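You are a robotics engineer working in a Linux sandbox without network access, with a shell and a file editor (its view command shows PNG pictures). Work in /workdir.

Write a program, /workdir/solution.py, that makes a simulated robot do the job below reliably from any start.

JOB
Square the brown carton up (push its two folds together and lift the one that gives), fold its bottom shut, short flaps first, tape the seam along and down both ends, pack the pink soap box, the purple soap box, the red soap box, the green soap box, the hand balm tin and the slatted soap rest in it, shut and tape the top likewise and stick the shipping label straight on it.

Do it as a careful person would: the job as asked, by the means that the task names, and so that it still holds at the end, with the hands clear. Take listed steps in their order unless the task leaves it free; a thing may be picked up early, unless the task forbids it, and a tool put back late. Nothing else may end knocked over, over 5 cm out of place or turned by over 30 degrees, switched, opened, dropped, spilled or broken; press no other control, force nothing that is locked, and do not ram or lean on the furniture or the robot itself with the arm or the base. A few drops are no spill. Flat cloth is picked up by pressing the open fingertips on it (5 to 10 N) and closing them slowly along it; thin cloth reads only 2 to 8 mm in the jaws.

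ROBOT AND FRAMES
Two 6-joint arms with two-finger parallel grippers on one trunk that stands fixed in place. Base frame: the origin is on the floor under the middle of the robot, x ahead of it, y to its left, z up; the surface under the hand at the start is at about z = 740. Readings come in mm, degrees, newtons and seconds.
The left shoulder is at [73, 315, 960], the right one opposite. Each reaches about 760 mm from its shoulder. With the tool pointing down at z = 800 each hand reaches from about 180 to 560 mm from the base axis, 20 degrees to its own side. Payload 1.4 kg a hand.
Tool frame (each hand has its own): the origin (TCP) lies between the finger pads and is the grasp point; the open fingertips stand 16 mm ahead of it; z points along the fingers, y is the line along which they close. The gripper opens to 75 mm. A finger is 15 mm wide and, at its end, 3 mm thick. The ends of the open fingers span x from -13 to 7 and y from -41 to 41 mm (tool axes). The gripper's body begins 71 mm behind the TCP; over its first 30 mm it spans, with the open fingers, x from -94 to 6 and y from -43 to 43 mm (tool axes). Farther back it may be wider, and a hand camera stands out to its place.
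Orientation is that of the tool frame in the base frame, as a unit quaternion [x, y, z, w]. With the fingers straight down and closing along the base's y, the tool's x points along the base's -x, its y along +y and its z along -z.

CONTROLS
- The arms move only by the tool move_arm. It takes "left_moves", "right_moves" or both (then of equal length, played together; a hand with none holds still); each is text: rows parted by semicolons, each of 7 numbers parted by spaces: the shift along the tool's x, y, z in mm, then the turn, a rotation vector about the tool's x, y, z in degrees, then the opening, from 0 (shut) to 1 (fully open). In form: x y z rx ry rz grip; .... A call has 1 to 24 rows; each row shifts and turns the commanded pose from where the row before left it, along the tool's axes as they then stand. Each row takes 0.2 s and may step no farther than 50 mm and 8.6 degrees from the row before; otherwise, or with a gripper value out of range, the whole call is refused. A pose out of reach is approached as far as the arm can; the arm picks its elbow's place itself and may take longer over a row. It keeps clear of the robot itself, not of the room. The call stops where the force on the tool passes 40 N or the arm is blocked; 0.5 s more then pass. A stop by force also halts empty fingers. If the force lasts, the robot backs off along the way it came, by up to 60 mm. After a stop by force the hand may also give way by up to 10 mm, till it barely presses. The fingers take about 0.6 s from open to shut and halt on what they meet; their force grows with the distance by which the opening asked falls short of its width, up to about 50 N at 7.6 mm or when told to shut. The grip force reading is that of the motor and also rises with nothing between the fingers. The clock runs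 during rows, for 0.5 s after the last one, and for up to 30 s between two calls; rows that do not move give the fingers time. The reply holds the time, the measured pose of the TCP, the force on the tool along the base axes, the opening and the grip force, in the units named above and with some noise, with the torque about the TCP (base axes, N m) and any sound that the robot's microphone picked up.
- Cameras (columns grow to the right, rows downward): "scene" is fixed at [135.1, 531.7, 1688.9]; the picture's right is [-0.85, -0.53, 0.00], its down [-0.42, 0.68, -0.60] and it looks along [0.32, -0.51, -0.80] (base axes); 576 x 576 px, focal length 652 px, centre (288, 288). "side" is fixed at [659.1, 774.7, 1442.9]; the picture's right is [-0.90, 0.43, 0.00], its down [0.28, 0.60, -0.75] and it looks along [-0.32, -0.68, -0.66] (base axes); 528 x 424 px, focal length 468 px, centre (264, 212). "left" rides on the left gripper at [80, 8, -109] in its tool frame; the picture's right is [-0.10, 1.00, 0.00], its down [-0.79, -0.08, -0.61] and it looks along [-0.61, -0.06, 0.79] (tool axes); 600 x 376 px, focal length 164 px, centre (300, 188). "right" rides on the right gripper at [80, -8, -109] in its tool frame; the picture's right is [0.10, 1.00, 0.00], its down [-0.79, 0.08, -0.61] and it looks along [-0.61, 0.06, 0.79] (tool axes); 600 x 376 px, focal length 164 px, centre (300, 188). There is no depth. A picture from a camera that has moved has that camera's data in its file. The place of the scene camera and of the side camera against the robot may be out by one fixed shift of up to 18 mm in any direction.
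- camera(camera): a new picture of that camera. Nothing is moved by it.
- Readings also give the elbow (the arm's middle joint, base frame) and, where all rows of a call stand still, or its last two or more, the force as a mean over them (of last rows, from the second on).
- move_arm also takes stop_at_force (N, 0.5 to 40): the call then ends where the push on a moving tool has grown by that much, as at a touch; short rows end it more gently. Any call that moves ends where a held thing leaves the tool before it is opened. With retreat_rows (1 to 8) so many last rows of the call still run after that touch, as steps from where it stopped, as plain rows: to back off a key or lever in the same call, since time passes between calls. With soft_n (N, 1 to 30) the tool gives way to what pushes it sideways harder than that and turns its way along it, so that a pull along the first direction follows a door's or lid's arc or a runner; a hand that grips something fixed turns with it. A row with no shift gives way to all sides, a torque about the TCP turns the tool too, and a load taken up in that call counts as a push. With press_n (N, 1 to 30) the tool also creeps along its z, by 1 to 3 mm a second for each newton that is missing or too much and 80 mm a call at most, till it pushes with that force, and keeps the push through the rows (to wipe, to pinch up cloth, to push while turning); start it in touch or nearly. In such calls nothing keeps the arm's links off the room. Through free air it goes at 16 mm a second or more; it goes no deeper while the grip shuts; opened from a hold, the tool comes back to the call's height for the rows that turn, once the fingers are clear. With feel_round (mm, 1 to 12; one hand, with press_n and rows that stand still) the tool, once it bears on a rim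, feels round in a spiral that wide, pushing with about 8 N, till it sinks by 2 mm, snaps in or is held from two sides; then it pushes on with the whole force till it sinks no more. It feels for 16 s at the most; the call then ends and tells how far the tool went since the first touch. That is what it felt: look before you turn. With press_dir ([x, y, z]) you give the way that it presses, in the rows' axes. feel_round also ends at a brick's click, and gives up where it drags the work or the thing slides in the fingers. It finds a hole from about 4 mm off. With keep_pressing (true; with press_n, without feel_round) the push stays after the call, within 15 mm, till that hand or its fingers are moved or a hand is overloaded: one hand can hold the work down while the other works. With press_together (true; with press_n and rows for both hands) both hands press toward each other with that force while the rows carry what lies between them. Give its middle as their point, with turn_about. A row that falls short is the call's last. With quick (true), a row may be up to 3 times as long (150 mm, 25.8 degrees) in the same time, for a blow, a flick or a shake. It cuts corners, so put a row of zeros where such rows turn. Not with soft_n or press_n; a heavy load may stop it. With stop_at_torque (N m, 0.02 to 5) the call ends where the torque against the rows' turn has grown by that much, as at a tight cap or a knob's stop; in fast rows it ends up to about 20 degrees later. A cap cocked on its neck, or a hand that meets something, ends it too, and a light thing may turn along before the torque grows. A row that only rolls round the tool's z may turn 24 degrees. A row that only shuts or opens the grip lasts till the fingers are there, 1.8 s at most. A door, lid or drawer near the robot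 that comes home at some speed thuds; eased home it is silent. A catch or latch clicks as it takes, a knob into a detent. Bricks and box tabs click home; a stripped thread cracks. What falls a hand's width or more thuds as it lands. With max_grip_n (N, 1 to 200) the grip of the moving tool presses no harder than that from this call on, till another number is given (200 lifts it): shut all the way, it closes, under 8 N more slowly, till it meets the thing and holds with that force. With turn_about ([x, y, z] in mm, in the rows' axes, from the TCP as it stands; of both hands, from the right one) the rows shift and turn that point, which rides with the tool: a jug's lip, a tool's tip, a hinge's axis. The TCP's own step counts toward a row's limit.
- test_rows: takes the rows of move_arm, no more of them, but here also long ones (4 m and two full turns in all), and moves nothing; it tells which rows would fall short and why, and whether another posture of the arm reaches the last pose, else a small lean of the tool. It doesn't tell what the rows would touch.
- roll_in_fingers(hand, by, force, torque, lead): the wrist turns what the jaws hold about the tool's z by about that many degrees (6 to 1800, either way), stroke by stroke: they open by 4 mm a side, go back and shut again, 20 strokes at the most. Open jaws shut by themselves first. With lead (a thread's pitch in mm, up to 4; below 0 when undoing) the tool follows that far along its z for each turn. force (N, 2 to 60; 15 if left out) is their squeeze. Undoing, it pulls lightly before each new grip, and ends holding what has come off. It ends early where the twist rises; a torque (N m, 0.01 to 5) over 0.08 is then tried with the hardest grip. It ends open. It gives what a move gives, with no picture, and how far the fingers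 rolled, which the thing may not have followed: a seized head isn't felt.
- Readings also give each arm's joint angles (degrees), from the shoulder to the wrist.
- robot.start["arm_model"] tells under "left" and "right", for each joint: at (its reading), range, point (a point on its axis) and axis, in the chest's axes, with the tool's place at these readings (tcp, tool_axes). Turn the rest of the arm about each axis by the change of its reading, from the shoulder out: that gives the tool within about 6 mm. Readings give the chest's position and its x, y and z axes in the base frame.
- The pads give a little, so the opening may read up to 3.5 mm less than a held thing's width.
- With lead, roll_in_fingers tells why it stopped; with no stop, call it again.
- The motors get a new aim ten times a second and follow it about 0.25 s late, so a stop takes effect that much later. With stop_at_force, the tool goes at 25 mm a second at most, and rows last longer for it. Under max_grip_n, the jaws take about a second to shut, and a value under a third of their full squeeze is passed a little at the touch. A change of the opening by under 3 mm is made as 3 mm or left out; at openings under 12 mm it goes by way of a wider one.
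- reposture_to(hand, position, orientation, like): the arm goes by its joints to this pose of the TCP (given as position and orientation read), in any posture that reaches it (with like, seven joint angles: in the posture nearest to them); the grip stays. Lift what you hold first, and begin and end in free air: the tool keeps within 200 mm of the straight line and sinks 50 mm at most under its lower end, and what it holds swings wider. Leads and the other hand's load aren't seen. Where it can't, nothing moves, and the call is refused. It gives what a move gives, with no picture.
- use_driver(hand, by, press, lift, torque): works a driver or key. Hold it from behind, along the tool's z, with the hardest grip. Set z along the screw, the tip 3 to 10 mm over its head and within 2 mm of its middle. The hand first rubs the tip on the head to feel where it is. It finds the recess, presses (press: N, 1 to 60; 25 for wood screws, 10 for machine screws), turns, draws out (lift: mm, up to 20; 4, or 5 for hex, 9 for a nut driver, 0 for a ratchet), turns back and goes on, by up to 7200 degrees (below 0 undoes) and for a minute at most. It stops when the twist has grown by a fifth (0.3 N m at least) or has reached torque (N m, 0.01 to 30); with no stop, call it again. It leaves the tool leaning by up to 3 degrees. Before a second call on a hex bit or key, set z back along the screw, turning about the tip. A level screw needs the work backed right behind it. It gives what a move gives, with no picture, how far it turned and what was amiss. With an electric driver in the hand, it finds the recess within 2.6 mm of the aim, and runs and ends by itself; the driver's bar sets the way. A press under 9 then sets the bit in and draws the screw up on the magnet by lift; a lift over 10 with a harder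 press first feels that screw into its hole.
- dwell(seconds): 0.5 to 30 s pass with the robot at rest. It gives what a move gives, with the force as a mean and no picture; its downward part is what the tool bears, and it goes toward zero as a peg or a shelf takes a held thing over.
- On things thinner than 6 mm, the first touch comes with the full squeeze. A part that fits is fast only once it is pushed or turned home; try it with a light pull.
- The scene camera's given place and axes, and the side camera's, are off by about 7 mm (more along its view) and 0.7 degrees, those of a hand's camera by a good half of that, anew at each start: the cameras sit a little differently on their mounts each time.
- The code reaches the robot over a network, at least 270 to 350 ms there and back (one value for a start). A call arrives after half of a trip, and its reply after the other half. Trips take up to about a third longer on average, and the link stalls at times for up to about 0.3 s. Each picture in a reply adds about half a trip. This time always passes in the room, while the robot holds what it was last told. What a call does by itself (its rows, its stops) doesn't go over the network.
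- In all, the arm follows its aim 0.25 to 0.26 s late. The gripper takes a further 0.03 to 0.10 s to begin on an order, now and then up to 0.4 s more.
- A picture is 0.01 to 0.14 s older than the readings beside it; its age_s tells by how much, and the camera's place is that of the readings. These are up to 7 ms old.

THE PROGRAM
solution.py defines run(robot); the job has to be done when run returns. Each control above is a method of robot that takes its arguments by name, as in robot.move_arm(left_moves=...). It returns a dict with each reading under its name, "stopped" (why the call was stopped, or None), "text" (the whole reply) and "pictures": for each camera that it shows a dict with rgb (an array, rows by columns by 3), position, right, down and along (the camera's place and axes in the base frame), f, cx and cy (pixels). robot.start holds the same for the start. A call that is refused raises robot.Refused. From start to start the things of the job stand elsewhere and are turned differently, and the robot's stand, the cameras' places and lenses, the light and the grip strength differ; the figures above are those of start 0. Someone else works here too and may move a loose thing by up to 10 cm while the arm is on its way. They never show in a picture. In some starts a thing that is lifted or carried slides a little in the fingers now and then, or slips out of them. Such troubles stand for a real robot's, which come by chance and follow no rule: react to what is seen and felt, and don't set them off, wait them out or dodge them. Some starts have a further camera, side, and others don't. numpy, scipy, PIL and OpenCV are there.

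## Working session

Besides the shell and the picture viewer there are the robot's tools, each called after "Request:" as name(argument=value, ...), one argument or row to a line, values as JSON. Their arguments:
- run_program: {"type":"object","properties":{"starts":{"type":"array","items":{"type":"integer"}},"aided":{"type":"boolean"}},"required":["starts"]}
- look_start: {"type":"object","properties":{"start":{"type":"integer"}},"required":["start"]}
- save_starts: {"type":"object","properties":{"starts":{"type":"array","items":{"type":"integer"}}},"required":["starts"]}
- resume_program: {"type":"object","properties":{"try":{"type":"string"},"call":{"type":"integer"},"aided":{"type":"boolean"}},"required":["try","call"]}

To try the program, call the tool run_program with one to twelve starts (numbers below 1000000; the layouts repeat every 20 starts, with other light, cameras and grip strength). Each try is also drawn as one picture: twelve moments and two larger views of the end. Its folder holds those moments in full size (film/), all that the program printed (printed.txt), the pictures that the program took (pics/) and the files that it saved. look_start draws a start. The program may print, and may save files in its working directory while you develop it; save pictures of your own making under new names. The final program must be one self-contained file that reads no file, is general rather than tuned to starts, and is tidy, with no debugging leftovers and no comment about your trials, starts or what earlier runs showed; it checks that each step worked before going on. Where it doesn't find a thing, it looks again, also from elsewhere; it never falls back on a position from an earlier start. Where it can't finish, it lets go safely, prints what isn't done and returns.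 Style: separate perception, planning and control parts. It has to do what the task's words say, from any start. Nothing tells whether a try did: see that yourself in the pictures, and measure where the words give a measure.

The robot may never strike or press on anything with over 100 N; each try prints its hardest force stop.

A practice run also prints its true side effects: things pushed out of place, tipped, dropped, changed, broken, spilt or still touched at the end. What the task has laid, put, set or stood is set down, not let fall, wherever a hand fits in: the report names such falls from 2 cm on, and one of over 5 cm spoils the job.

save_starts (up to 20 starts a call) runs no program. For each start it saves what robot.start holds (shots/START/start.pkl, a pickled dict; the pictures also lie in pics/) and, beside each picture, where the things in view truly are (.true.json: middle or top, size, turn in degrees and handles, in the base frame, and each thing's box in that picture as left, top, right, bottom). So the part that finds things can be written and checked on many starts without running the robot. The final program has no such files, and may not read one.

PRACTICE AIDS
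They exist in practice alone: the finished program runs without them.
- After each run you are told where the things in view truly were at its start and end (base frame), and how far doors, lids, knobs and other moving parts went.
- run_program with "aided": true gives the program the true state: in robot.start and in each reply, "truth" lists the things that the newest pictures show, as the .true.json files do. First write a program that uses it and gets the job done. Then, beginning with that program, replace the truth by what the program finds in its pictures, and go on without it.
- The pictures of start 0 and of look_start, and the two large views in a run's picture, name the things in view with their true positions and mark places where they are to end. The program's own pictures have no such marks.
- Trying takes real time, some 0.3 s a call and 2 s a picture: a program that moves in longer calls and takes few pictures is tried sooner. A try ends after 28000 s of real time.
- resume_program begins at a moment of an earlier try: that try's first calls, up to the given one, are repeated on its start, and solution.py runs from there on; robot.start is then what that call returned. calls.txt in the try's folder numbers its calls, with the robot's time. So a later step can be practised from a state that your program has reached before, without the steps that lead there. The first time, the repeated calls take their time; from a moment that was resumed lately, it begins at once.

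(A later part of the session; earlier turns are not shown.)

```bash
cd /workdir && cat src/i_cell.py src/m_run.py src/h_arms.py
```

```text
# --------------------------------------------------------------------------------------
# Control: moving and looking
# --------------------------------------------------------------------------------------
SURE, FAIRLY_SURE = 0.55, 0.4


class Cell:
    """The robot at its bench, with what it knows of the things there."""

    def __init__(self, robot):
        self.arms, self.room = Arms(robot), Room()
        self.plan = Planner(self.arms.model, self.room)
        self.grey = dict.fromkeys(HANDS)
        self.carton = self.gun_home = None
        self.shear = None  # how far the carton is open, as long as it may be lying
        self.carton_may_be = []  # other attitudes that the present step may leave the carton in
        self.sought = None  # the loose thing that a hand last went for
        self.holds = dict.fromkeys(HANDS)  # for each hand: the thing's name, and the tool's pose in its frame

    def load(self, hand):
        """Balls in the tool frame that cover what a hand holds."""
        if not self.holds[hand]:
            return ()
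        name, hold = self.holds[hand]
        return placed(hold.inv(), load_balls(name))

    def balls(self, hand):
        return np.vstack([self.arms.balls(hand), placed(self.arms.pose(hand), self.load(hand))])

    def travel(self, hand, goal, opening=None):
        """Takes a hand to goal through free air."""
        arms, held = self.arms, self.load(hand)
        name, hold = self.holds[hand] or (None, None)

        def aim(pose):
            return with_gun(pose @ hold.inv(), hold) if name == "gun" else pose

        way, short = route(arms.model[hand], arms.pose(hand), goal, max(arms.width(hand), opening or 0),
                           self.room.obstacles(), self.balls(other(hand)), held)
        if short: log(f"   route {hand} short {short:.0f}")  #DEV
        if short > 20:
            raise Trouble(f"no free way for the {hand} hand")
        pace = {"step": 32, "turn": 6.5} if len(held) else {"step": 48, "turn": 8.5}
        arms.go(hand, [aim(pose) for pose in way], opening, **pace)
        if apart(arms.pose(hand), goal, 100) > 14:
            log(f"   astray {hand} {apart(arms.pose(hand), goal, 100):.0f}")  #DEV
            arms.take_for_aim(hand, aim(arms.pose(hand)))
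            arms.go(hand, aim(goal))

    def park(self, *hands):
        for hand in hands:
            if apart(self.arms.pose(hand), parked(hand)) > 20:
                self.travel(hand, parked(hand))

    def view(self, hand):
        arms = self.arms
        in_the_way = np.vstack([arms.balls(other(hand)), placed(arms.pose(hand), self.load(hand))])
        view = View(arms.picture(hand), arms.model[hand], arms.width(hand), in_the_way, self.grey[hand])
        self.grey[hand] = view.grey
        keep_view(view)  #DEV
        return view

    def look(self, target, hands=HANDS, distance=340.0, elevation=50.0):
        for hand in hands:
            self.travel(hand, self.plan.look_pose(hand, target, distance, elevation, self.balls(other(hand))), 0)
        return [self.view(hand) for hand in hands]

    def look_for(self, what, target, finder, hands=HANDS, distance=340.0, elevation=50.0):
        """Looks till finder(views, span) is sure: first near the target, then farther round and from elsewhere."""
        for span, farther, higher in ((NEARBY, 0, 0), (135, 60, 20), (180, 90, -10)):
            views = self.look(target, hands, distance + farther, elevation + higher)
            if finder(views, span) or finder(views, span + 90):
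                return views
        raise Trouble(f"the {what} can't be found")

    def confirm(self, name, finder, hands):
        """Looks from where the hands are whether a thing still stands where it was seen."""
        before, views = self.room.poses[name], [self.view(hand) for hand in hands]
        if not (finder(views, NEARBY) or finder(views, 135)) or apart(self.room.poses[name], before) > 18:
            raise Trouble(f"the {name} has been moved")
        return views

    def touch(self, hand, beyond):
        """Moves toward beyond till the hand touches something. Gives its pose there."""
        self.arms.go(hand, beyond, stop_at_force=4)
        return self.arms.pose(hand)

    def pinch(self, hand, what, least, most, force=200):
        width = self.arms.grip(hand, 0, max_grip_n=force)
        if not least <= width <= most:
            raise Trouble(f"the {what} isn't in the fingers")
        return width

    def finder(self, name):
        """The finder for a thing of fixed shape."""
        def note(views, span):
            guess = self.room.poses[name]
            if name in GOODS:
                pose, sure = find_item(views, self.room, name, guess, span)
            else:
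                pose, _, sure = find(views, SHAPES[name], guess, span, range(-span // 3, span // 3 + 1, 5),
                                     self.room.without("table", name))
            log(f"   {name} {fp(pose)} sure {sure:.2f}", true_error(name, pose))  #DEV
            if sure >= SURE:
                self.room.put(name, pose)
            return sure >= SURE

        return note

    def look_for_thing(self, name):
        hand = "left" if name in GOODS else "right"
        self.park(other(hand))
        self.look_for(name, self.room.poses[name].p, self.finder(name), [hand], 230, 65)

    def hold(self, hand, name, hold):
        self.holds[hand] = name, hold
        self.room.remove(name)

    def release(self, hand, opening, place):
        """Opens the fingers on what they hold, which then lies at place."""
        name, _ = self.holds[hand]
        self.arms.grip(hand, opening)
        self.holds[hand] = None
        self.room.put(name, place)

    def note_carton(self, views, span, standing=(), shears=()):
        """Keeps what fits best: one of the standing cartons, or the lying one opened to about one of the angles."""
        others, found = self.room.without("table", "carton"), []
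        for guess in standing:
            carton, sure = find_standing(views, guess, span, others)
            log(f"   standing {type(guess).__name__[6:]} {fp(carton.place)} flaps {np.round(carton.flaps)} sh {carton.shear:.1f} sure {sure:.2f}")  #DEV
            found.append((sure, functools.partial(self.set_standing, carton)))
        if shears:
            place, shear, sure = find_lying(views, self.room.poses["carton"], shears, span, others)
            log(f"   lying {fp(place)} shear {shear:.0f} sure {sure:.2f}")  #DEV
            found.append((sure, functools.partial(self.set_lying, place, shear)))
        sure, keep = max(found, key=lambda result: result[0])
        if sure >= SURE:
            keep()
        truth(self, None)  #DEV
        return sure >= SURE

    def note_lying(self, views, span):
        return self.note_carton(views, span, shears=(self.shear,))

    def set_lying(self, place, shear):
        self.carton, self.shear = None, shear
        self.room.put("carton", place, lying_carton(place, shear))

    def note_standing(self, views, span):
        return self.note_carton(views, span, [self.carton])

    def set_standing(self, carton):
        self.carton = carton
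        self.room.put("carton", carton.place, carton.solids())
        for name, place in carton.contents.items():
            self.room.put(name, carton.place @ place)

    def look_at_carton(self, *or_else):
        """Looks at the standing carton, which is as it was last set, or else like one of the others."""
        finder = functools.partial(self.note_carton, standing=[self.carton, *or_else])
        return self.look_for("carton", self.carton.place(0, 0, self.carton.middle + 30), finder)

    def look_at_flaps(self):
        self.look_at_carton()
        return self.carton.flaps# --------------------------------------------------------------------------------------
# Control: getting over troubles, and the job as a whole
# --------------------------------------------------------------------------------------
STEPS = [survey, square_up, stand_up, overbend_short_flaps, fold_over_short_flaps, turn_to_tape, fold_long_flaps,
         fetch_gun, tape_seam, turn_on_end, turn_top_up, move_to_fold, find_goods, *map(packing, GOODS),
         hold_and_fold_over, turn_to_tape, fold_long_flaps, tape_seam, return_gun, turn_to_label, stick_label]
TRIES = 4


def back_off(cell, hand):
    """Opens an empty hand, or one on the carton, and draws it back."""
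    arms = cell.arms
    if apart(arms.pose(hand), parked(hand)) > 20 and cell.room.obstacles().gap(arms.balls(hand)) < 45:
        arms.grip(hand, max(arms.width(hand), 25))
        with contextlib.suppress(Trouble):
            arms.go(hand, (arms.pose(hand) @ Pose(-65 * Z)).shifted(25 * Z), step=20)


def free_hands(cell):
    """Takes the hands away from the work, and sets down what they hold, save the label."""
    arms = cell.arms
    for hand in HANDS:
        name, hold = cell.holds[hand] or (None, None)
        if name and name != "label" and arms.width(hand) < 15:
            fell = arms.pose(hand) @ hold.inv()
            cell.release(hand, 30, upright((*fell.p[:2], cell.room.poses[name].p[2]), fell.yaw))
        if not cell.holds[hand]:
            back_off(cell, hand)
    if cell.holds["left"]:
        arms.go("left", arms.pose("left").shifted(40 * Z), step=20)
        put_aside(cell, cell.plan.relay_place(*cell.holds["left"]))
    cell.park("left")
    if cell.holds["right"] and cell.holds["right"][0] == "gun":
        lay_gun(cell, cell.room.poses["gun"])
    cell.park("right")


def clear_up(cell):
    """Leaves the bench in order when the job can't be finished."""
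    free_hands(cell)
    if cell.holds["right"]:
        back = cell.room.poses["feeder"].shifted(5 * Z) @ cell.holds["right"][1]
        cell.travel("right", back.shifted(70 * Z))
        cell.arms.go("right", back, step=10)
        cell.release("right", 20, cell.room.poses["feeder"])
        cell.arms.go("right", back @ Pose(-60 * Z), step=10)
    if cell.gun_home:
        return_gun(cell)
    cell.park("right")


def find_carton_anew(cell):
    """Finds the carton in whatever state a failed step has left it."""
    def note(views, span):
        guesses = cell.carton.variants() if cell.carton else []
        return cell.note_carton(views, span, guesses + cell.carton_may_be, (FLAT_SHEAR, 20, 40, 65, 88) if cell.shear else ())

    cell.look_for("carton", cell.room.poses["carton"](0, 0, 80), note, distance=380)


def do(cell, step):
    """Does a step. Where it goes wrong, frees the hands, finds the things anew and tries again."""
    cell.carton_may_be, cell.sought = [], None
    for attempt in range(TRIES):
        try:
            if attempt:
                free_hands(cell)
                if cell.sought:
                    cell.look_for_thing(cell.sought)
                if step is not survey:
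                    find_carton_anew(cell)
            step(cell)
            return True
        except Exception as trouble:
            print(f"{title(step)}: {trouble}")
            log_trouble(cell, trouble)  #DEV
    return False


def title(step):
    return step.__name__.replace("_", " ")


def run(robot):
    cell = Cell(robot)
    for number, step in enumerate(STEPS):
        if not do(cell, step):
                clear_up(cell)
            print("Not done:", ", ".join(map(title, STEPS[number:])))
            return
    print("The carton is packed, taped and labelled.")
# --------------------------------------------------------------------------------------
# Control: the arms
# --------------------------------------------------------------------------------------
class Trouble(Exception):
    """A step didn't work."""


class Arms:
    """Moves the hands through true poses in the base frame and keeps their readings."""

    def __init__(self, robot):
        self.robot = robot
        self.reading = robot.start
        self.heard = []
        self.told = {hand: self.read_pose(hand) for hand in HANDS}
        self.opening = {hand: min(self.width(hand), FULL_OPENING) for hand in HANDS}
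        self.model = {hand: Arm(hand, self.told[hand].inv() @ camera_pose(robot.start["pictures"][hand]))
                      for hand in HANDS}

    def read_pose(self, hand):
        turn = Rotation.from_quat(self.reading[hand + "_orientation"])
        return Pose(self.reading[hand + "_position"], turn.as_matrix())

    def pose(self, hand):
        return self.model[hand].true(self.read_pose(hand))

    def aim(self, hand):
        return self.model[hand].true(self.told[hand])

    def tip(self, hand):
        return self.pose(hand)(0, 0, FINGERTIP)

    def force(self, hand):
        return vec(*self.reading[hand + "_ft_force"])

    def width(self, hand):
        return self.reading[hand + "_gripper_width"]

    def balls(self, hand):
        return arm_balls(hand, self.pose(hand), self.width(hand))

    def move(self, ways, openings=None, step=40.0, turn=8.0, **options):
        """Leads each hand through its pose or list of poses, in time with the other.
        False if it ended early at a touch that the options asked for."""
        ways = {hand: [self.model[hand].to_read(pose) for pose in ([way] if isinstance(way, Pose) else way)]
                for hand, way in ways.items()}
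        self.opening.update(openings or {})
        rows = {hand: [] for hand in ways}
        last = dict(self.told)
        for goals in zip(*ways.values()):
            legs = [(hand, last[hand], goal) for hand, goal in zip(ways, goals)]
            count = max(max(np.linalg.norm(b.p - a.p) / step, np.linalg.norm(rotvec(a.R.T @ b.R)) / turn)
                        for _, a, b in legs)
            count = max(1, math.ceil(count - 1e-6))
            for hand, a, b in legs:
                rows[hand] += [a.toward(b, (i + 1) / count) for i in range(count)]
                last[hand] = b
        for first in range(0, len(next(iter(rows.values()))), 24):
            moves = {hand + "_moves": self._rows(hand, rows[hand][first:first + 24]) for hand in ways}
            self._take(self.robot.move_arm(**moves, **options))
            if self.reading["stopped"]:
                if "stop_at_force" in options:
                    self.resync(*ways)
                    return False
                self.resync(*HANDS)
                raise Trouble(f"a move ended early ({self.reading['stopped']})")
            for hand in ways:
                if f"{hand} hand out of reach" in self.reading["text"]:
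                    meant = self.told[hand]
                    self.resync(hand)
                    if apart(meant, self.told[hand]) > 35:
                        raise Trouble(f"the {hand} hand can't reach that far")
        return True

    def go(self, hand, way, opening=None, **options):
        return self.move({hand: way}, None if opening is None else {hand: opening}, **options)

    def approach(self, hand, near, goal, **options):
        """Goes to goal by way of near, making up for as much as the soft arm misses near by."""
        self.go(hand, near, **options)
        self.go(hand, goal.shifted(near.p - self.pose(hand).p), **options)

    def grip(self, hand, opening, **options):
        self.opening[hand] = opening
        self._take(self.robot.move_arm(**{hand + "_moves": self._rows(hand, [self.told[hand]])}, **options))
        return self.width(hand)

    def dwell(self, seconds):
        self._take(self.robot.dwell(seconds=seconds))

    def resync(self, *hands):
        """Takes where the hands are for what they were told: true after a stop and in free air."""
        for hand in hands:
            self.told[hand] = self.read_pose(hand)

    def take_for_aim(self, hand, pose):
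        self.told[hand] = self.model[hand].to_read(pose)

    def picture(self, hand):
        return self.robot.camera(camera=hand)["pictures"][hand]

    def _take(self, reading):
        self.reading = reading
        for line in reading["text"].splitlines():
            if line.startswith("heard:"):
                self.heard += [sound.strip() for sound in line[6:].split(",")]

    def _rows(self, hand, poses):
        rows = []
        for pose in poses:
            leg = self.told[hand].inv() @ pose
            numbers = (*leg.p, *rotvec(leg.R), self.opening[hand] / FULL_OPENING)
            rows.append(" ".join(f"{number:.4f}" for number in numbers))
            self.told[hand] = pose
        return ";".join(rows)
```

```bash
cd /workdir && ./lg 87 | cut -c1-330 | head -70; cat src/g_poses.py
```

```text
#### 087_start54
== 9 turn_on_end [256] t=502.1 real 0
 turning place (432,-15,68.0)
 TEXT[257] ['left hand out of reach, approached as far as the arm can: row 8 (row 8: joint 4 at its end (1 is at the shoulder); short by 9.0 mm and 5.0 degrees)']
!! [257] Trouble("the left hand can't reach that far") ['turn_on_end:2218', 'roll_over:2195', 'travel:1560', 'go:1475']
 [258] TRUE trouble (419,-74,65.6) z131 up[-57 0.2 -0.1] flaps 90 90 ? 92 shear 87.6
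 astray right 125
 standing (430,-94,62.9) flaps [88 88 91 81] sh 85.4 sure 0.32
 [265] TRUE (419,-74,65.6) z131 up[-57 0.2 -0.1] flaps 90 90 ? 92 shear 87.6
 standing (387,-142,70.0) flaps [90 80 90 83] sh 90.0 sure 0.38
 [265] TRUE (419,-74,65.6) z131 up[-57 0.2 -0.1] flaps 90 90 ? 92 shear 87.6
 standing (388,-143,69.8) flaps [79 80 90 84] sh 90.3 sure 0.36
 [269] TRUE (419,-74,65.6) z131 up[-57 0.2 -0.1] flaps 90 90 ? 92 shear 87.6
 standing (388,-143,69.8) flaps [79 80 90 84] sh 90.3 sure 0.36
 [269] TRUE (419,-74,65.6) z131 up[-57 0.2 -0.1] flaps 90 90 ? 92 shear 87.6
 standing (455,-2,61.5) flaps [84 90 90 90] sh 88.6 sure 0.28
 [273] TRUE (419,-74,65.6) z131 up[-57 0.2 -0.1] flaps 90 90 ? 92 shear 87.6
 standing (552,-210,134.9) flaps [89 91 85 90] sh 89.7 sure 0.35
 [273] TRUE (419,-74,65.6) z131 up[-57 0.2 -0.1] flaps 90 90 ? 92 shear 87.6
!! [273] Trouble("the carton can't be found") ['find_carton_anew:2451']
 [274] TRUE trouble (419,-74,65.6) z131 up[-57 0.2 -0.1] flaps 90 90 ? 92 shear 87.6
 standing (432,-94,62.6) flaps [89 83 92 82] sh 84.0 sure 0.33
 [280] TRUE (419,-74,65.6) z131 up[-57 0.2 -0.1] flaps 90 90 ? 92 shear 87.6
 standing (432,-94,62.6) flaps [89 83 92 82] sh 84.0 sure 0.33
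 [280] TRUE (419,-74,65.6) z131 up[-57 0.2 -0.1] flaps 90 90 ? 92 shear 87.6
 standing (388,-143,69.7) flaps [80 79 90 84] sh 90.5 sure 0.34
 [284] TRUE (419,-74,65.6) z131 up[-57 0.2 -0.1] flaps 90 90 ? 92 shear 87.6
 standing (388,-143,69.7) flaps [80 79 90 84] sh 90.5 sure 0.34
 [284] TRUE (419,-74,65.6) z131 up[-57 0.2 -0.1] flaps 90 90 ? 92 shear 87.6
 standing (454,-1,61.8) flaps [80 89 90 90] sh 88.1 sure 0.32
 [288] TRUE (419,-74,65.6) z131 up[-57 0.2 -0.1] flaps 90 90 ? 92 shear 87.6
 standing (552,-210,135.6) flaps [88 92 90 90] sh 88.2 sure 0.31
 [288] TRUE (419,-74,65.6) z131 up[-57 0.2 -0.1] flaps 90 90 ? 92 shear 87.6
!! [288] Trouble("the carton can't be found") ['find_carton_anew:2451']
 [289] TRUE trouble (419,-74,65.6) z131 up[-57 0.2 -0.1] flaps 90 90 ? 92 shear 87.6
 standing (428,-93,63.1) flaps [88 91 89 81] sh 86.4 sure 0.35
 [295] TRUE (419,-74,65.6) z131 up[-57 0.2 -0.1] flaps 90 90 ? 92 shear 87.6
 standing (428,-93,63.1) flaps [88 91 89 81] sh 86.4 sure 0.35
 [295] TRUE (419,-74,65.6) z131 up[-57 0.2 -0.1] flaps 90 90 ? 92 shear 87.6
 standing (390,-143,70.0) flaps [88 79 90 85] sh 92.1 sure 0.36
 [299] TRUE (419,-74,65.6) z131 up[-57 0.2 -0.1] flaps 90 90 ? 92 shear 87.6
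 standing (390,-143,70.0) flaps [88 79 90 85] sh 92.1 sure 0.36
 [299] TRUE (419,-74,65.6) z131 up[-57 0.2 -0.1] flaps 90 90 ? 92 shear 87.6
 standing (453,-1,61.4) flaps [85 88 90 90] sh 87.8 sure 0.30
 [303] TRUE (419,-74,65.6) z131 up[-57 0.2 -0.1] flaps 90 90 ? 92 shear 87.6
 standing (550,-208,134.2) flaps [88 91 90 90] sh 89.6 sure 0.32
 [303] TRUE (419,-74,65.6) z131 up[-57 0.2 -0.1] flaps 90 90 ? 92 shear 87.6
!! [303] Trouble("the carton can't be found") ['find_carton_anew:2451']
 [304] TRUE trouble (419,-74,65.6) z131 up[-57 0.2 -0.1] flaps 90 90 ? 92 shear 87.6
!! GAVE UP
 gun (263,-330,-103.7) sure 0.80 err [1.9 -8 2.3] z40
 gun (283,-361,-6.6) sure 0.77 err [10.9 -2.2 1.4] z40
!! [318] Trouble('the gun has been moved') ['clear_up:2441', 'return_gun:2051', 'lay_gun:2037', 'confirm:1596']
 [319] TRUE fail (418,-73,66.1) z131 up[-57 0.2 0.2] flaps 90 ? ? 92 shear None
# --------------------------------------------------------------------------------------
# Planning: how the hands take and push things
# --------------------------------------------------------------------------------------
FINGER_GIVE = 0.25  # mm for each newton by which a fingertip bends away unread
SQUEEZE = 28.0
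PUSH_TIP = vec(-3, 0, FINGERTIP)


class FoldPush:
    """A fingertip at each fold of the lying carton: the shut left fingers, and the open right hand's outer finger."""

    OPENING = {"left": 0.0, "right": 50.0}
    TIP = {"left": vec(0, 0, FINGERTIP), "right": vec(7, -25, FINGERTIP)}

    def __init__(self, flat, along, tilt):
        self.place, self.tilt = flat @ Pose(along * X), tilt

    def left(self, y, z, force=0.0, lean=None):
        return self._pose("left", y - FINGER_GIVE * force, z, rot(X, -(lean or 20 + force / 3)), (0, -force, 0))

    def right(self, y, z, force=0.0, down=0.0):
        R = rot(X, 18) @ rot(Y, -np.interp(z, (60, 140), (self.tilt, 10)))
        return self._pose("right", y + FINGER_GIVE * force, z, R, (0, force, -down))

    def tip(self, hand, pose):
        return self.place.inv().apply(pose.apply(self.TIP[hand]))

    def shear(self, left, right):
        """How far the carton is open between the hands in these poses."""
        span = self.tip("left", left)[1] - self.tip("right", right)[1]
        return math.degrees(math.acos(np.clip((span - 2 * FOLD_LEFT) / 160, -1, 1)))

    def _pose(self, hand, y, z, R, push):
        point = self.place(0, y, z)
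        return under_load(hand, tip_pose(point, self.place.R @ R @ DOWN, self.TIP[hand]), (self.place.R @ push, point))


def right_fold(shear, below):
    """(y, z) of a point just below the fold that swings up as the carton opens."""
    return -2 - FOLD_LEFT - 160 * cos(shear), 160 * sin(shear) - below


def on_flat(flat, hand, z, push=(0, 0, 0)):
    """The shut fingers standing on the flat carton, toward this hand's fold."""
    point = flat(0, -80 + 125 * SIDE[hand], z)
    return under_load(hand, tip_pose(point, flat.R @ rot(Z, -20 * SIDE[hand]) @ DOWN, PUSH_TIP), (vec(*push), point))


def behind_flap(tube, gap, above=0.0):
    """The shut left fingers hanging behind the edge of the lying tube's upper flap."""
    return tip_pose(tube(-ON_FLAPS - 5 - gap, 0, 2 * HALF_WIDTH - 10 + above), tube.R @ rot(X, -12) @ rot(Z, -90) @ DOWN)


def tumble_poses(hand, tube, goal, pitch, skew, along):
    """A pinch on the lying tube's upper near flap that stands it up at goal: the tool's poses, step by step."""
    lying = Pose(Z * (HALF_WIDTH + CARD / 2))
    R = rot(Z, -SIDE[hand] * skew) @ rot(X, 90 * SIDE[hand]) @ TOOL_AT_ZERO
    hold = tip_pose(vec(-LONG_HINGE - 40, along, HALF_WIDTH), R)
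    poses = [(tube @ lying @ hold).turned(tube.R @ rot(Y, pitch) @ tube.R.T, (tube @ lying)(-LONG_HINGE - 50, 0, HALF_WIDTH))]
    for tilt, lift in ((pitch + 4, 4), (30, 14), (45, 21), (60, 26), (75, 28), (92, 28), (92, 0)):
        height = ON_FLAPS * sin(tilt) + (HALF_WIDTH + CARD / 2) * abs(cos(min(tilt, 90))) + lift
        poses.append(tube.toward(goal, min(1, (tilt - pitch) / (90 - pitch))) @ Pose(height * Z, rot(Y, tilt)) @ hold)
    return poses


def pinching(carton, which, angle, along, tilt, depth=35.0):
    """A pinch on a flap from its edge, this far along it, with the hand leaning toward that end."""
    flap = carton.flap(which, angle)
    return flap @ tip_pose(vec(0, along, FLAP - depth), rot(Z, -math.copysign(90, tilt)) @ rot(Y, -abs(tilt)) @ DOWN)


# The edge of a finger that can bear on a flap: the tip's two corners, then the hollow back up to the hand.
FINGER_EDGE = np.array([(7, 0, 16)] + [(np.interp(z, (-55, -52, -46, -36, -25, -12, 2, 16),
                                                  (-94, -76, -58, -41, -29, -21, -16, -13)), 0, z)
                                       for z in np.linspace(16, -55, 40)])
OVERBEND = 160.0  # a short flap bent this far springs back to about level
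SHORT_OF, LONG_OF = {"left": LEFT, "right": RIGHT}, {"left": FAR, "right": NEAR}


def against(flap, R, radius, gap):
    """The tool pose, turned as R, whose fingers bear on the flap's outer face with their tips this far from the crease."""
    edge = (FINGER_EDGE - PUSH_TIP) @ R.T @ flap.R
    nearest = edge[edge[:, 2] + radius <= FLAP + 1, 0].min()
    return tip_pose(flap(gap - nearest, 0, radius), R, PUSH_TIP)


def on_short_flap(carton, hand, angle, gap=0.0):
    """Over the full carton the left hand comes with the back of its fingers down, to go on to hold both flaps."""
    if carton.on_flaps:
        R = rot(X, -SIDE[hand] * np.interp(angle, (25, 80, 100, 160), (18, 38, 38, 15))) @ rot(Z, -SIDE[hand] * 90)
    elif hand == "left":
        R = rot(Y, -np.interp(angle, (30, 90), (25, 15))) @ rot(Z, 90) @ rot(Y, np.interp(angle, (20, 70), (30, 41)))
    else:
        R = rot(Z, 90) @ rot(Y, -np.interp(angle, (25, 90), (20, 50)))
    return against(carton.flap(SHORT_OF[hand], angle), carton.place.R @ R @ DOWN, np.interp(angle, (90, 130), (66, 58)), gap)


def on_long_flap(carton, hand, angle, gap=0.0):
    ahead = np.interp(angle, (20, 80), (20, 10)) if hand == "left" else 0
    lean = np.interp(angle, (30, 65), (29, 45))
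    R = rot(Z, -90) @ rot(Y, -ahead) @ rot(X, -SIDE[hand] * lean) @ rot(Z, -SIDE[hand] * 90)
    return against(carton.flap(LONG_OF[hand], angle), carton.place.R @ R @ DOWN, np.interp(angle, (50, 85), (64, 57)), gap)


def across_short_flaps(carton, y, height, lean, pushes=(0, 0), x=-17.0):
    """The left fingers' backs as a bar: the tips at y on one short flap, the roots on the other."""
    R = carton.place.R @ rot(Y, -12) @ rot(Z, 90) @ rot(Y, lean) @ DOWN
    tip, root = (carton.place(x, y + back, carton.short_hinge + height) for back in (0, 106))
    return under_load("left", tip_pose(tip, R, (-13, 0, FINGERTIP)), (-pushes[0] * Z, tip), (-pushes[1] * Z, root))


def far_flap_pinch(carton, angle):
    return pinching(carton, FAR, angle, -85, -52, 38)


def near_flap_pinch(carton, angle):
    return pinching(carton, NEAR, angle, -35, -30, 38)


def astride_seam(carton, height, push=0.0):
    """The left fingertips on both long flaps, toward the end where the tape arrives last."""
    point = carton.place(0, 55, carton.top + height)
    R = carton.place.R @ rot(X, -30) @ rot(Z, -90) @ DOWN
    return under_load("left", tip_pose(point, R, (7, 0, FINGERTIP)), (-push * Z, point))


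def beside_seam(carton, height, push=0.0):
    """The left fingertips on one long flap, out of the gun's way."""
    point = carton.place(60, 30, carton.top + height)
    R = carton.place.R @ rot(Y, 35) @ rot(X, -10) @ rot(Z, -90) @ DOWN
    return under_load("left", tip_pose(point, R, (7, 0, FINGERTIP)), (-push * Z, point))


# The right hand's two holds on the gun's handle: the one that reaches it where it is kept, and the one for taping.
CARRY_HOLD = Pose((20, 0, -4), DOWN)
TAPING_HOLD = Pose((45, 0, -4), rot(Y, -15) @ np.diag([1.0, -1, -1]))
GUN_BALLS = np.array([(-45, 0, 0, 18), (-15, 0, 0, 18), (232, -31, 0, 30), (205, -15, 0, 34), (130, 25, 0, 36)]
                     + [(*(ROLL[:2] + 34 * vec(cos(a), sin(a))), z, 20) for a in range(0, 360, 45) for z in (-9, 9)], float)


def with_gun(gun, hold, push=(0, 0, 0)):
    """What the right hand aims at to hold the gun in this pose, with the roller pushing."""
    return under_load("right", gun @ hold, (GUN_WEIGHT * Z, gun.apply(GUN_MASS_CENTRE)), (vec(*push), gun.apply(ROLLER)))


def gun_on(carton, y, height, tilt, x=0.0):
    """The gun head down, its roller across the seam at y and this high over the top, its handle tilted forward."""
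    R = carton.place.R @ rot(X, -tilt) @ np.c_[-Z, -Y, -X]
    return Pose(carton.place(x, y, carton.top + height) - R @ ROLLER, R)


def clamping(hand, axis, gap=0.0, force=0.0):
    """The shut fingers on this hand's long wall, where the x axis of axis passes through the carton."""
    R = rot(X, -40) @ rot(Z, 180) if hand == "left" else np.eye(3)
    R = R @ rot(Y, 45) @ TOOL_AT_ZERO @ rot(Z, -80 * SIDE[hand])
    point = axis(SIDE[hand] * (HALF_WIDTH + CARD / 2 + gap), 0, 0)
    return under_load(hand, tip_pose(point, axis.R @ R, PUSH_TIP), (-SIDE[hand] * force * axis.R[:, 0], point))


def quarter_turn(carton, turned):
    """The way of the clamping axis that rolls the carton over its far lower edge. The carton hinges freely on the
    fingertips, so they take it where it will hang nearly as it is to stand, lift it past the tipping point and set it down."""
    y, z = carton.hangs_from
    ahead = y + carton.ends[0]
    start = carton.place @ Pose((0, y, z))
    top = turned.place @ Pose((0, 70, math.hypot(ahead, z) + 13))
    end = turned.place @ Pose((0, turned.ends[1] - z, ahead + 1))
    return [start, start.toward(top, 0.15).shifted(8 * Z), top, top.toward(end, 0.8), end]


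def beside_wall(carton, hand, gap, height):
    """The shut fingers at this hand's long wall, where a push turns the carton to the left."""
    point = carton.place(SIDE[hand] * (HALF_WIDTH + 12 + gap), 30 + 50 * SIDE[hand], height)
    return tip_pose(point, rot(Z, heading(point - arm_base(hand))) @ rot(Y, -18) @ DOWN, PUSH_TIP)


PACKING_LEAN, STACK_AT, STACK_GRIP, ITEM_OPENING = 29.0, 47.0, 8.0, 72.0


def holding(name, turn, lean=PACKING_LEAN, slant=0.0):
    """The left hand's hold on one of the goods, and the grasp that leads to it, both in that thing's frame.
    A grasp slanted across the thing reaches farther; the thing comes straight between the pads as they close."""
    tips = vec(STACK_GRIP * ("tin" not in name) * lean / PACKING_LEAN, 0, 3.5 + GOODS[name][2] / 5 + 0.35 * abs(slant))
    return [upright((0, 0, 0), turn) @ tip_pose(tips, rot(X, aslant) @ rot(Y, -lean) @ DOWN) for aslant in (0, slant)]


def in_carton(carton, name, end, floor, above=0.0):
    """The left hand bringing a thing down onto the stack at this end, leaning away from the robot as it rises."""
    hold = upright((-3, end * (STACK_AT + STACK_GRIP * ("tin" in name)), floor + above), 90 * end) @ holding(name, 0)[0]
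    lean = np.interp(floor + above, (0, 40, 70, 195), (7, 3, 3, 20))
    return carton.place @ hold.turned(rot(Y, -lean), hold(0, 0, FINGERTIP))


def load_balls(name):
    """Balls that cover a thing that is carried, in its own frame."""
    if name not in GOODS:
        return GUN_BALLS if name == "gun" else np.array([(-17, 0, 0, 40), (23, 0, -8, 40)], float)
    length, width, height = GOODS[name]
    return np.array([(x * (length - height) / 2, y * (width - height) / 2, height / 2, 0.6 * height)
                     for x in (-1, 0, 1) for y in (-1, 1)])


def label_pinch(label, tilt, skew, depth=11.0):
    """The right fingers over and under the label's free end."""
    R = rot(Y, tilt) @ rot(Z, skew) @ rot(X, 90) @ TOOL_AT_ZERO
    return label @ tip_pose(vec(depth - LABEL_SIZE[0] / 2, 0, 0), R, PUSH_TIP)


def label_spot(carton, side):
    """The label's place on top of the carton: along the seam, its free end toward the right hand."""
    return carton.place @ upright((30 * side, 0, carton.top), -90)


def on_label(spot, x, y, height, push=0.0):
    point = spot(x, y, height)
    R = rot(Z, -60) @ rot(Y, -25) @ DOWN
    return under_load("left", tip_pose(point, R, (7, 0, FINGERTIP)), (-push * Z, point))


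# --------------------------------------------------------------------------------------
# Planning: where on the bench to do each step
# --------------------------------------------------------------------------------------
class Planner:
    """Picks places and holds that leave the joints and the other things the most room.
    A move is (hand, pose, opening) and maybe the balls of what the hand holds."""

    def __init__(self, arms, room):
        self.arms, self.room = arms, room

    def ease(self, moves, obstacles, floor=-np.inf, sweep=()):
        """1 where there is ample room for all moves and for the balls of sweep, below 0 where there is none."""
        worst = min(1.0, obstacles.gap(sweep) / 15) if len(sweep) else 1.0
        for hand, pose, opening, *held in moves:
            if worst <= floor:
                break
            worst = min(worst, self.arms[hand].margin(pose) / 12)
            if worst > floor:
                worst = min(worst, obstacles.gap(np.vstack([arm_balls(hand, pose, opening), placed(pose, held)])) / 20)
        return worst

    def best(self, options, moves, but=("carton",), cost=lambda option: 0.0, sweep=lambda option: ()):
        """The option whose ease is greatest once its cost is taken off, and that ease."""
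        obstacles = self.room.obstacles("table", *but)
        chosen, merit = None, -np.inf
        for option in sorted(options, key=cost):
            if 1 - cost(option) <= merit:
                break
            rating = self.ease(moves(option), obstacles, merit + cost(option), sweep(option)) - cost(option)
            if rating > merit:
                chosen, merit = option, rating
        return chosen, merit + cost(chosen)

    def place(self, usual, span, turns, moves, sweep, step=15.0):
        """The easiest place near the usual one."""
        line = np.arange(-span, span + 0.1, step)
        options = [upright(usual.p + (x, y, 0), usual.yaw + turn) for x in line for y in line for turn in turns]
        return self.best(options, moves, sweep=sweep, cost=lambda place: apart(place, usual) / 400)[0]

    def look_pose(self, hand, target, distance, elevation, other_arm, bearing=45.0, roll=0.0):
        """A pose from which the hand's camera sees the target past the fingers, about as asked if it can."""
        def pose(option):
            aside, rise, rolled, farther = option
            facing = rot(Z, -SIDE[hand] * (bearing + aside)) @ rot(Y, min(elevation + rise, 90) - 90)
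            R = facing @ rot(Z, roll + rolled) @ rot(Y, 10) @ DOWN
            return Pose(target + facing @ Z * (distance + farther) - R @ self.arms[hand].mount.p, R)

        options = [option for option in itertools.product(range(-75, 76, 15), (-20, -10, 0, 10), (-30, 0, 30), (-40, 0, 60))
                   if ball_gap(placed(pose(option), (0, 0, -70, 110)), other_arm) > 20]
        option, _ = self.best(options, lambda o: [(hand, pose(o), 0)], but=(),
                              cost=lambda o: abs(o[0]) / 200 + abs(o[1]) / 80 + abs(o[2]) / 300 + abs(o[3]) / 400)
        return pose(option)

    def fold_push(self, flat):
        option, ease = self.best(itertools.product(range(-36, 37, 12), (0, 10, 20, 28)),
                                 lambda o: fold_moves(FoldPush(flat, *o)),
                                 cost=lambda o: abs(o[0]) / 200 + abs(o[1] - 15) / 150)
        return FoldPush(flat, *option), ease

    def opening_place(self, flat):
        """Where the flat carton is best opened: where it lies, if there is room at its folds and toward the robot."""
        def sweep(place):
            return placed(place, [(x, y, 5, 0) for x in (-ON_FLAPS, 0, ON_FLAPS) for y in (FOLD_LEFT, -80, FOLD_RIGHT)])

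        if flat.p[0] > 352 and abs(flat.yaw) < 20 and self.fold_push(flat)[1] > 0.1:
            return flat
        options = [upright((x, y, TABLE), yaw) for x in (368, 385, 400) for y in range(-60, 181, 10) for yaw in range(-9, 7, 3)]
        return self.best(options, lambda place: fold_moves(FoldPush(place, 0, 10)), sweep=sweep,
                         cost=lambda place: apart(place, flat) / 500)[0]

    def tumble(self, tube, goal):
        """The hand and its poses for standing the tube up, and their ease."""
        def poses(option):
            way = tumble_poses(option[0], tube, goal, *option[1:])
            return [way[0] @ Pose(-55 * Z), *way, way[-1] @ Pose(-80 * Z)]

        options = itertools.product(HANDS, (6, 12, 18, 24), (20, 30, 40), (-20, 0, 20))
        option, ease = self.best(options, lambda o: ((o[0], pose, 40) for pose in poses(o)),
                                 cost=lambda o: o[1] / 60 + abs(o[3]) / 200)
        return option[0], poses(option), ease

    def taping_place(self, carton):
        return self.place(upright((415, -25, TABLE), 65), 75, range(-15, 16, 5),
                          lambda place: taping_moves(carton.at(place)), footprint)

    def folding_place(self, carton):
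        return self.place(upright((375, 0, TABLE), -12 if carton.on_flaps else -24), 75, range(-18, 25, 6),
                          lambda place: folding_moves(carton.at(place)), footprint)

    def regrasp_place(self):
        """Where on its board the gun can be laid for the hand to change its hold, out of the carton's way."""
        board = self.room.poses["tool board"]
        options = [upright(board(x, y, BOARD + GUN_HALF), yaw) @ Pose(-ROLL)
                   for x in range(-120, 121, 15) for y in range(-84, 85, 14) for yaw in range(-125, -54, 10)]

        def moves(gun):
            return (("right", (gun @ hold).shifted(up * Z), 65) for up in (0, 110) for hold in (TAPING_HOLD, CARRY_HOLD))

        return self.best(options, moves, but=("gun", "tool board"),
                         sweep=lambda gun: np.vstack([placed(gun.shifted(up * Z), GUN_BALLS) for up in (0, 40)]),
                         cost=lambda gun: max(0, gun(-57, 0, 0)[1] + 260) / 200 + abs(gun.yaw + 90) / 200)

    def turning_place(self, carton, turned):
        """Where the clamped carton is set down after a quarter turn."""
        def standing(middle):
            return turned.at(middle @ Pose(Y * (turned.ends[0] - turned.ends[1]) / 2))

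        def moves(middle):
            *_, top, _, end = quarter_turn(carton, standing(middle))
            for hand, (axis, gap) in itertools.product(HANDS, ((top, 0), (end, 0), (end.shifted(40 * Z), 50))):
                yield hand, clamping(hand, axis, gap), 0

        return standing(self.place(upright((395, 0, TABLE), 68), 75, range(-15, 16, 5), moves, footprint)).place

    def pick(self, name, leans=(PACKING_LEAN,), slants=(0, -7, 7)):
        """The left hand's hold and grasp on one of the goods where it lies, and their ease."""
        place = self.room.poses[name]
        turns = range(0, 360, 15) if "tin" in name else (0, 180)
        option, ease = self.best(itertools.product(turns, leans, slants), lambda o: over_item(place @ holding(name, *o)[1]),
                                 but=(name, "goods board"), cost=lambda o: abs(wrap(place.yaw + o[0] + 10)) / 1000 + abs(o[2]) / 25)
        return *holding(name, *option), ease

    def relay_place(self, name, hold):
        """A free place on the table for a thing in this hold, from where it can be taken as packing needs."""
        turn = 180 * (abs(wrap(hold.yaw - 180)) > 90) if "tin" not in name else hold.yaw - 180
        options = [upright((x, y, TABLE), yaw - turn) for x in range(300, 541, 30) for y in range(150, 601, 30)
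                   for yaw in range(-60, 61, 20)]
        return self.best(options, lambda place: (*over_item(place @ hold), *over_item(place @ holding(name, turn)[0])),
                         but=(name,), sweep=lambda place: placed(place, load_balls(name)),
                         cost=lambda place: np.linalg.norm(place.p - self.room.poses[name].p) / 1000)[0]

    def labelling(self, carton, yaws=range(120, 161, 5)):
        """To which of the yaws the carton is to be turned, on which side of the seam the label goes, and the pinch's tilt and skew."""
        def moves(option):
            yaw, side, tilt, skew = option
            turned = carton.at(upright(carton.place.p, yaw))
            spot = label_spot(turned, side)
            for label, depth in ((self.room.poses["feeder"], 11), (self.room.poses["feeder"], -25), (spot, 11),
                                 (spot.shifted(50 * Z), -70)):
                yield "right", label_pinch(label, tilt, skew, depth), 20
            yield "left", on_label(spot, 35, 0, 0), 0
            for hand in HANDS:
                yield hand, beside_wall(turned, hand, 10, turned.top - 25), 0

        options = itertools.product(yaws, (-1, 1), (25, 30, 35), (0, 8, 16))
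        return self.best(options, moves, but=("carton", "feeder"),
                         cost=lambda o: abs(o[0] - carton.place.yaw) / 300 + (o[2] - 25) / 100 + o[3] / 100)


def sidestep(flat):
    """How far the carton is pushed to the right as it opens, to bring it to the middle of the bench."""
    return float(np.clip(flat.p[1], 50, 130))


def footprint(place, radius=143.0):
    """Balls round all that the standing carton may sweep as it turns."""
    return np.array([(*(place.p + (radius * cos(a), radius * sin(a), 3)), 0) for a in range(0, 360, 20)])


def over_item(grasp):
    return [("left", grasp.shifted(up * Z), ITEM_OPENING) for up in (0, 60)]


def fold_moves(push):
    yield "right", push.right(FOLD_RIGHT - 9, 0), 50
    yield "right", push.right(FOLD_RIGHT, 5, SQUEEZE), 50
    yield "left", push.left(FOLD_LEFT + 9, 0, lean=8), 0
    yield "left", push.left(FOLD_LEFT - 12, 0), 0
    yield "right", push.right(*right_fold(92, 10)).shifted(-sidestep(push.place) * Y), 50


def folding_moves(carton):
    yield "right", far_flap_pinch(carton, 60), 0
    for hand in HANDS:
        for angle, gap in ((0, 40), (45, -10), (92, -5), (OVERBEND if carton.on_flaps else 92, -5)):
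            yield hand, on_short_flap(carton, hand, angle, gap), 20
    yield "right", far_flap_pinch(carton, 0) @ Pose(-50 * Z), 45
    yield "right", far_flap_pinch(carton, 0), 45
    yield "left", near_flap_pinch(carton, 0) @ Pose(-50 * Z), 45
    yield "left", near_flap_pinch(carton, 0), 45
    if not carton.on_flaps:
        yield "left", across_short_flaps(carton, -50, 0, 38, (4, 4)), 0
        yield from packing_moves(carton)


def packing_moves(carton):
    for end, above in itertools.product((1, -1), (0, 70, 205)):
        yield "left", in_carton(carton, "pink soap box", end, 7, above), 66


def taping_moves(carton):
    held = placed(TAPING_HOLD.inv(), GUN_BALLS)
    for y, height, tilt in ((-150, -42, 0), (-160, 50, 0), (122, -20, 49), (122, -46, 50), (130, 10, 43), (150, -45, 25)):
        yield "right", with_gun(gun_on(carton, y, height, tilt), TAPING_HOLD), HANDLE_WIDTH, *held
    for angle in (0, 35):
        yield "left", near_flap_pinch(carton, angle), 0
    for hand in HANDS:
        for angle, gap in ((15, 40), (55, -10), (94, -5)):
            yield hand, on_long_flap(carton, hand, angle, gap), 50
    yield "left", astride_seam(carton, 60), 68
    yield "left", astride_seam(carton, 0, 24), 35
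    yield "left", beside_seam(carton, 0, 22), 0
```

View /workdir/runs/087_start54/film.png

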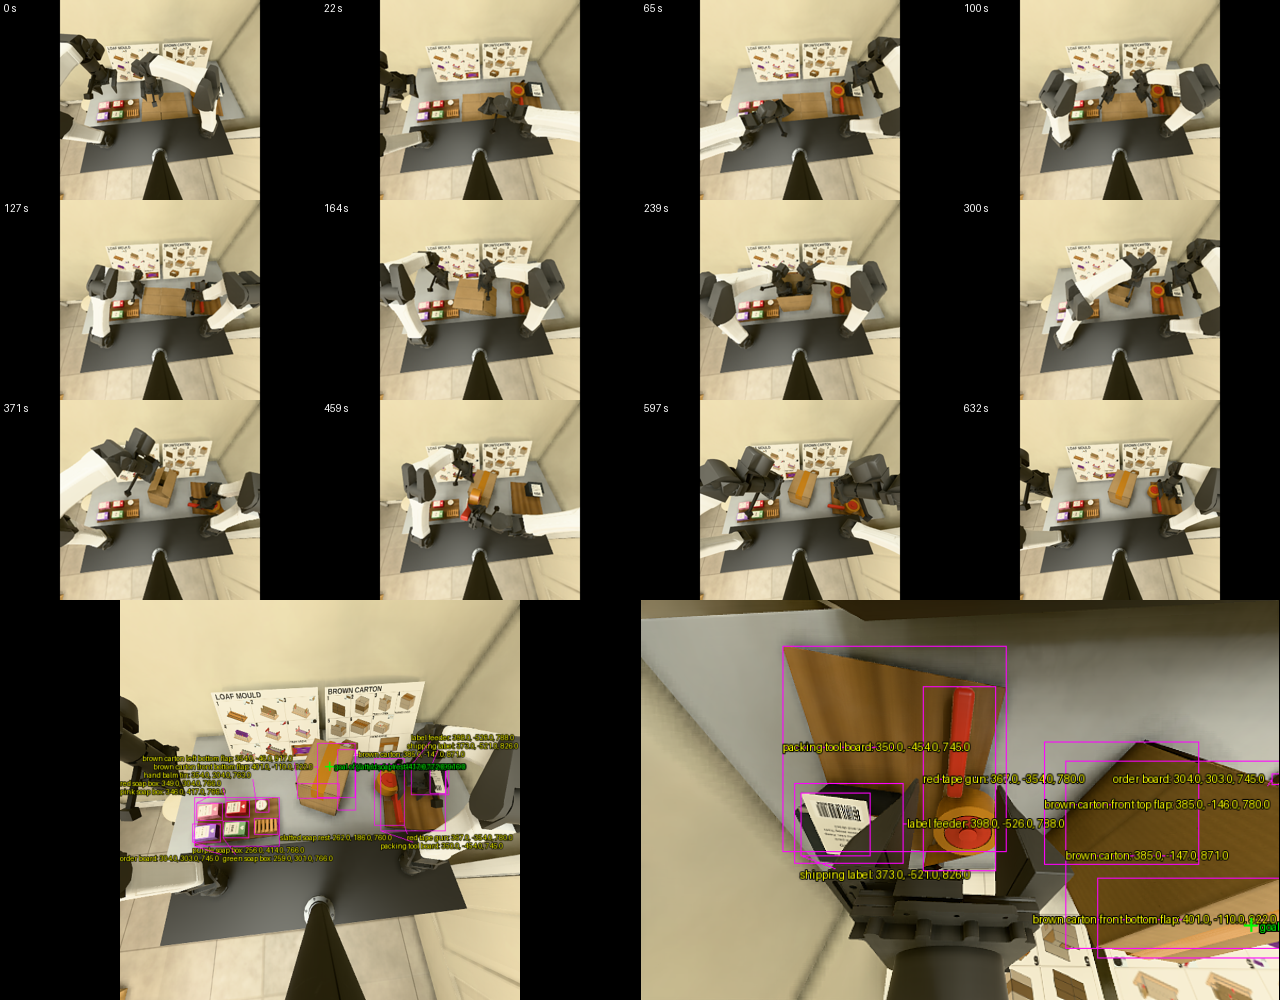

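```bash
cd /workdir && cat rs && ./rs 84_54 9 "UPTO=12"
```

```text
#!/bin/bash
# ./rs RUN_START STEP [extra python]: dev build that resumes at step STEP (number); prints the try and the call
cd /workdir; r=${1%_*}; s=${1#*_}; d=runs/$(printf %03d $((10#$r)))_start$s
f=$(ls $d/ck_$(printf %02d $(($2-1)))_*.pkl | tail -1)
./mk "FROM='/workdir/$f'
$3"; python3 -c "import pickle;print('${d#runs/}',pickle.load(open('$f','rb'))['n'])"
084_start54 257
```

Request:
resume_program(
  try="084_start54",
  call=257,
  aided=true,
)

```text
start 54: the program ran to its end; ended at 595 s after 54 calls; force stops 0; side effects: none; picture: runs/088_start54/film.png
truly, at the start (base frame, mm): brown carton middle [303.0, 6.0, 742.0], turned -93.0 degrees; pink soap box middle [346.0, 417.0, 766.0], turned -175.0 degrees; brown carton inside top [258.0, 8.0, 823.0], turned -93.0 degrees; purple soap box middle [256.0, 414.0, 766.0], turned -177.0 degrees; red soap box middle [349.0, 304.0, 766.0], turned -179.0 degrees; green soap box middle [259.0, 301.0, 766.0], turned 179.0 degrees; hand balm tin middle [354.0, 204.0, 763.0], turned -178.0 degrees; slatted soap rest middle [262.0, 186.0, 760.0], turned -88.0 degrees; shipping label middle [373.0, -521.0, 826.0], turned -101.0 degrees; brown carton left wall middle [304.0, 36.0, 748.0], turned to 2.0 degrees (shut 90.0, open 0.0); brown carton left bottom flap middle [217.0, 40.0, 748.0], turned to 0.0 degrees (shut 90.0, open 0.0); brown carton front bottom flap middle [212.0, 11.0, 742.0], turned to 0.0 degrees (shut 90.0, open 0.0); brown carton left top flap middle [392.0, 31.0, 748.0], turned to 0.0 degrees (shut 90.0, open 0.0); brown carton front top flap middle [394.0, 1.0, 742.0], turned to 0.0 degrees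 (shut 90.0, open 0.0); brown carton back wall middle [294.0, -154.0, 751.0], turned to 178.0 degrees (shut 90.0, open 0.0); brown carton back bottom flap middle [203.0, -149.0, 751.0], turned to 0.0 degrees (shut 90.0, open 0.0)
truly, at the end (base frame, mm): brown carton middle [320.0, 24.0, 792.0], turned 60.0 degrees; pink soap box middle [346.0, 417.0, 766.0], turned -175.0 degrees; brown carton inside top [391.0, -16.0, 748.0], turned 60.0 degrees; purple soap box middle [256.0, 414.0, 766.0], turned -177.0 degrees; red soap box middle [349.0, 304.0, 766.0], turned -179.0 degrees; green soap box middle [259.0, 301.0, 766.0], turned 179.0 degrees; hand balm tin middle [354.0, 204.0, 763.0], turned -178.0 degrees; slatted soap rest middle [262.0, 186.0, 760.0], turned -88.0 degrees; shipping label middle [373.0, -521.0, 826.0], turned -101.0 degrees; brown carton left top flap middle [338.0, -110.0, 880.0], turned to 1.1 degrees (shut 90.0, open 0.0); brown carton front top flap middle [320.0, 24.0, 884.0], turned to -0.0 degrees (shut 90.0, open 0.0); brown carton right top flap middle [448.0, 83.0, 880.0], turned to 1.0 degrees (shut 90.0, open 0.0); brown carton back top flap middle [465.0, -51.0, 884.0], turned to 1.2 degrees (shut 90.0, open 0.0); brown carton left wall middle [337.0, -111.0, 792.0], turned to 87.6 degrees (shut 90.0, open 0.0); brown carton right wall middle [448.0, 84.0, 792.0], turned to 87.6 degrees (shut 90.0, open 0.0); brown carton left bottom flap middle [356.0, -74.0, 746.0], turned to 90.0 degrees (shut 90.0, open 0.0)
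truly, parts that move: brown carton left wall turns from 90 (shut) to 0 (open) degrees: 2 at the start, 2 to 87.6 on the way, 87.6 at the end; brown carton left bottom flap turns from 90 (shut) to 0 (open) degrees: 0 at the start, 0 to 91.5 on the way, 90 at the end; brown carton front bottom flap turns from 90 (shut) to 0 (open) degrees: 0 at the start, 0 to 90.3 on the way, 90.2 at the end; brown carton left top flap turns from 90 (shut) to 0 (open) degrees: 0 at the start, 0 to 1.1 on the way, 1.1 at the end; brown carton front top flap turns from 90 (shut) to 0 (open) degrees: 0 at the start, -0.2 to 1.6 on the way, -0 at the end; brown carton back wall turns from 90 (shut) to 0 (open) degrees: 178 at the start, 92.4 to 178 on the way, 92.4 at the end; brown carton back bottom flap turns from 90 (shut) to 0 (open) degrees: 0 at the start, 0 to 90.4 on the way, 90.3 at the end; brown carton back top flap turns from 90 (shut) to 0 (open) degrees: 0.4 at the start, 0.4 to 1.2 on the way, 1.2 at the end
```

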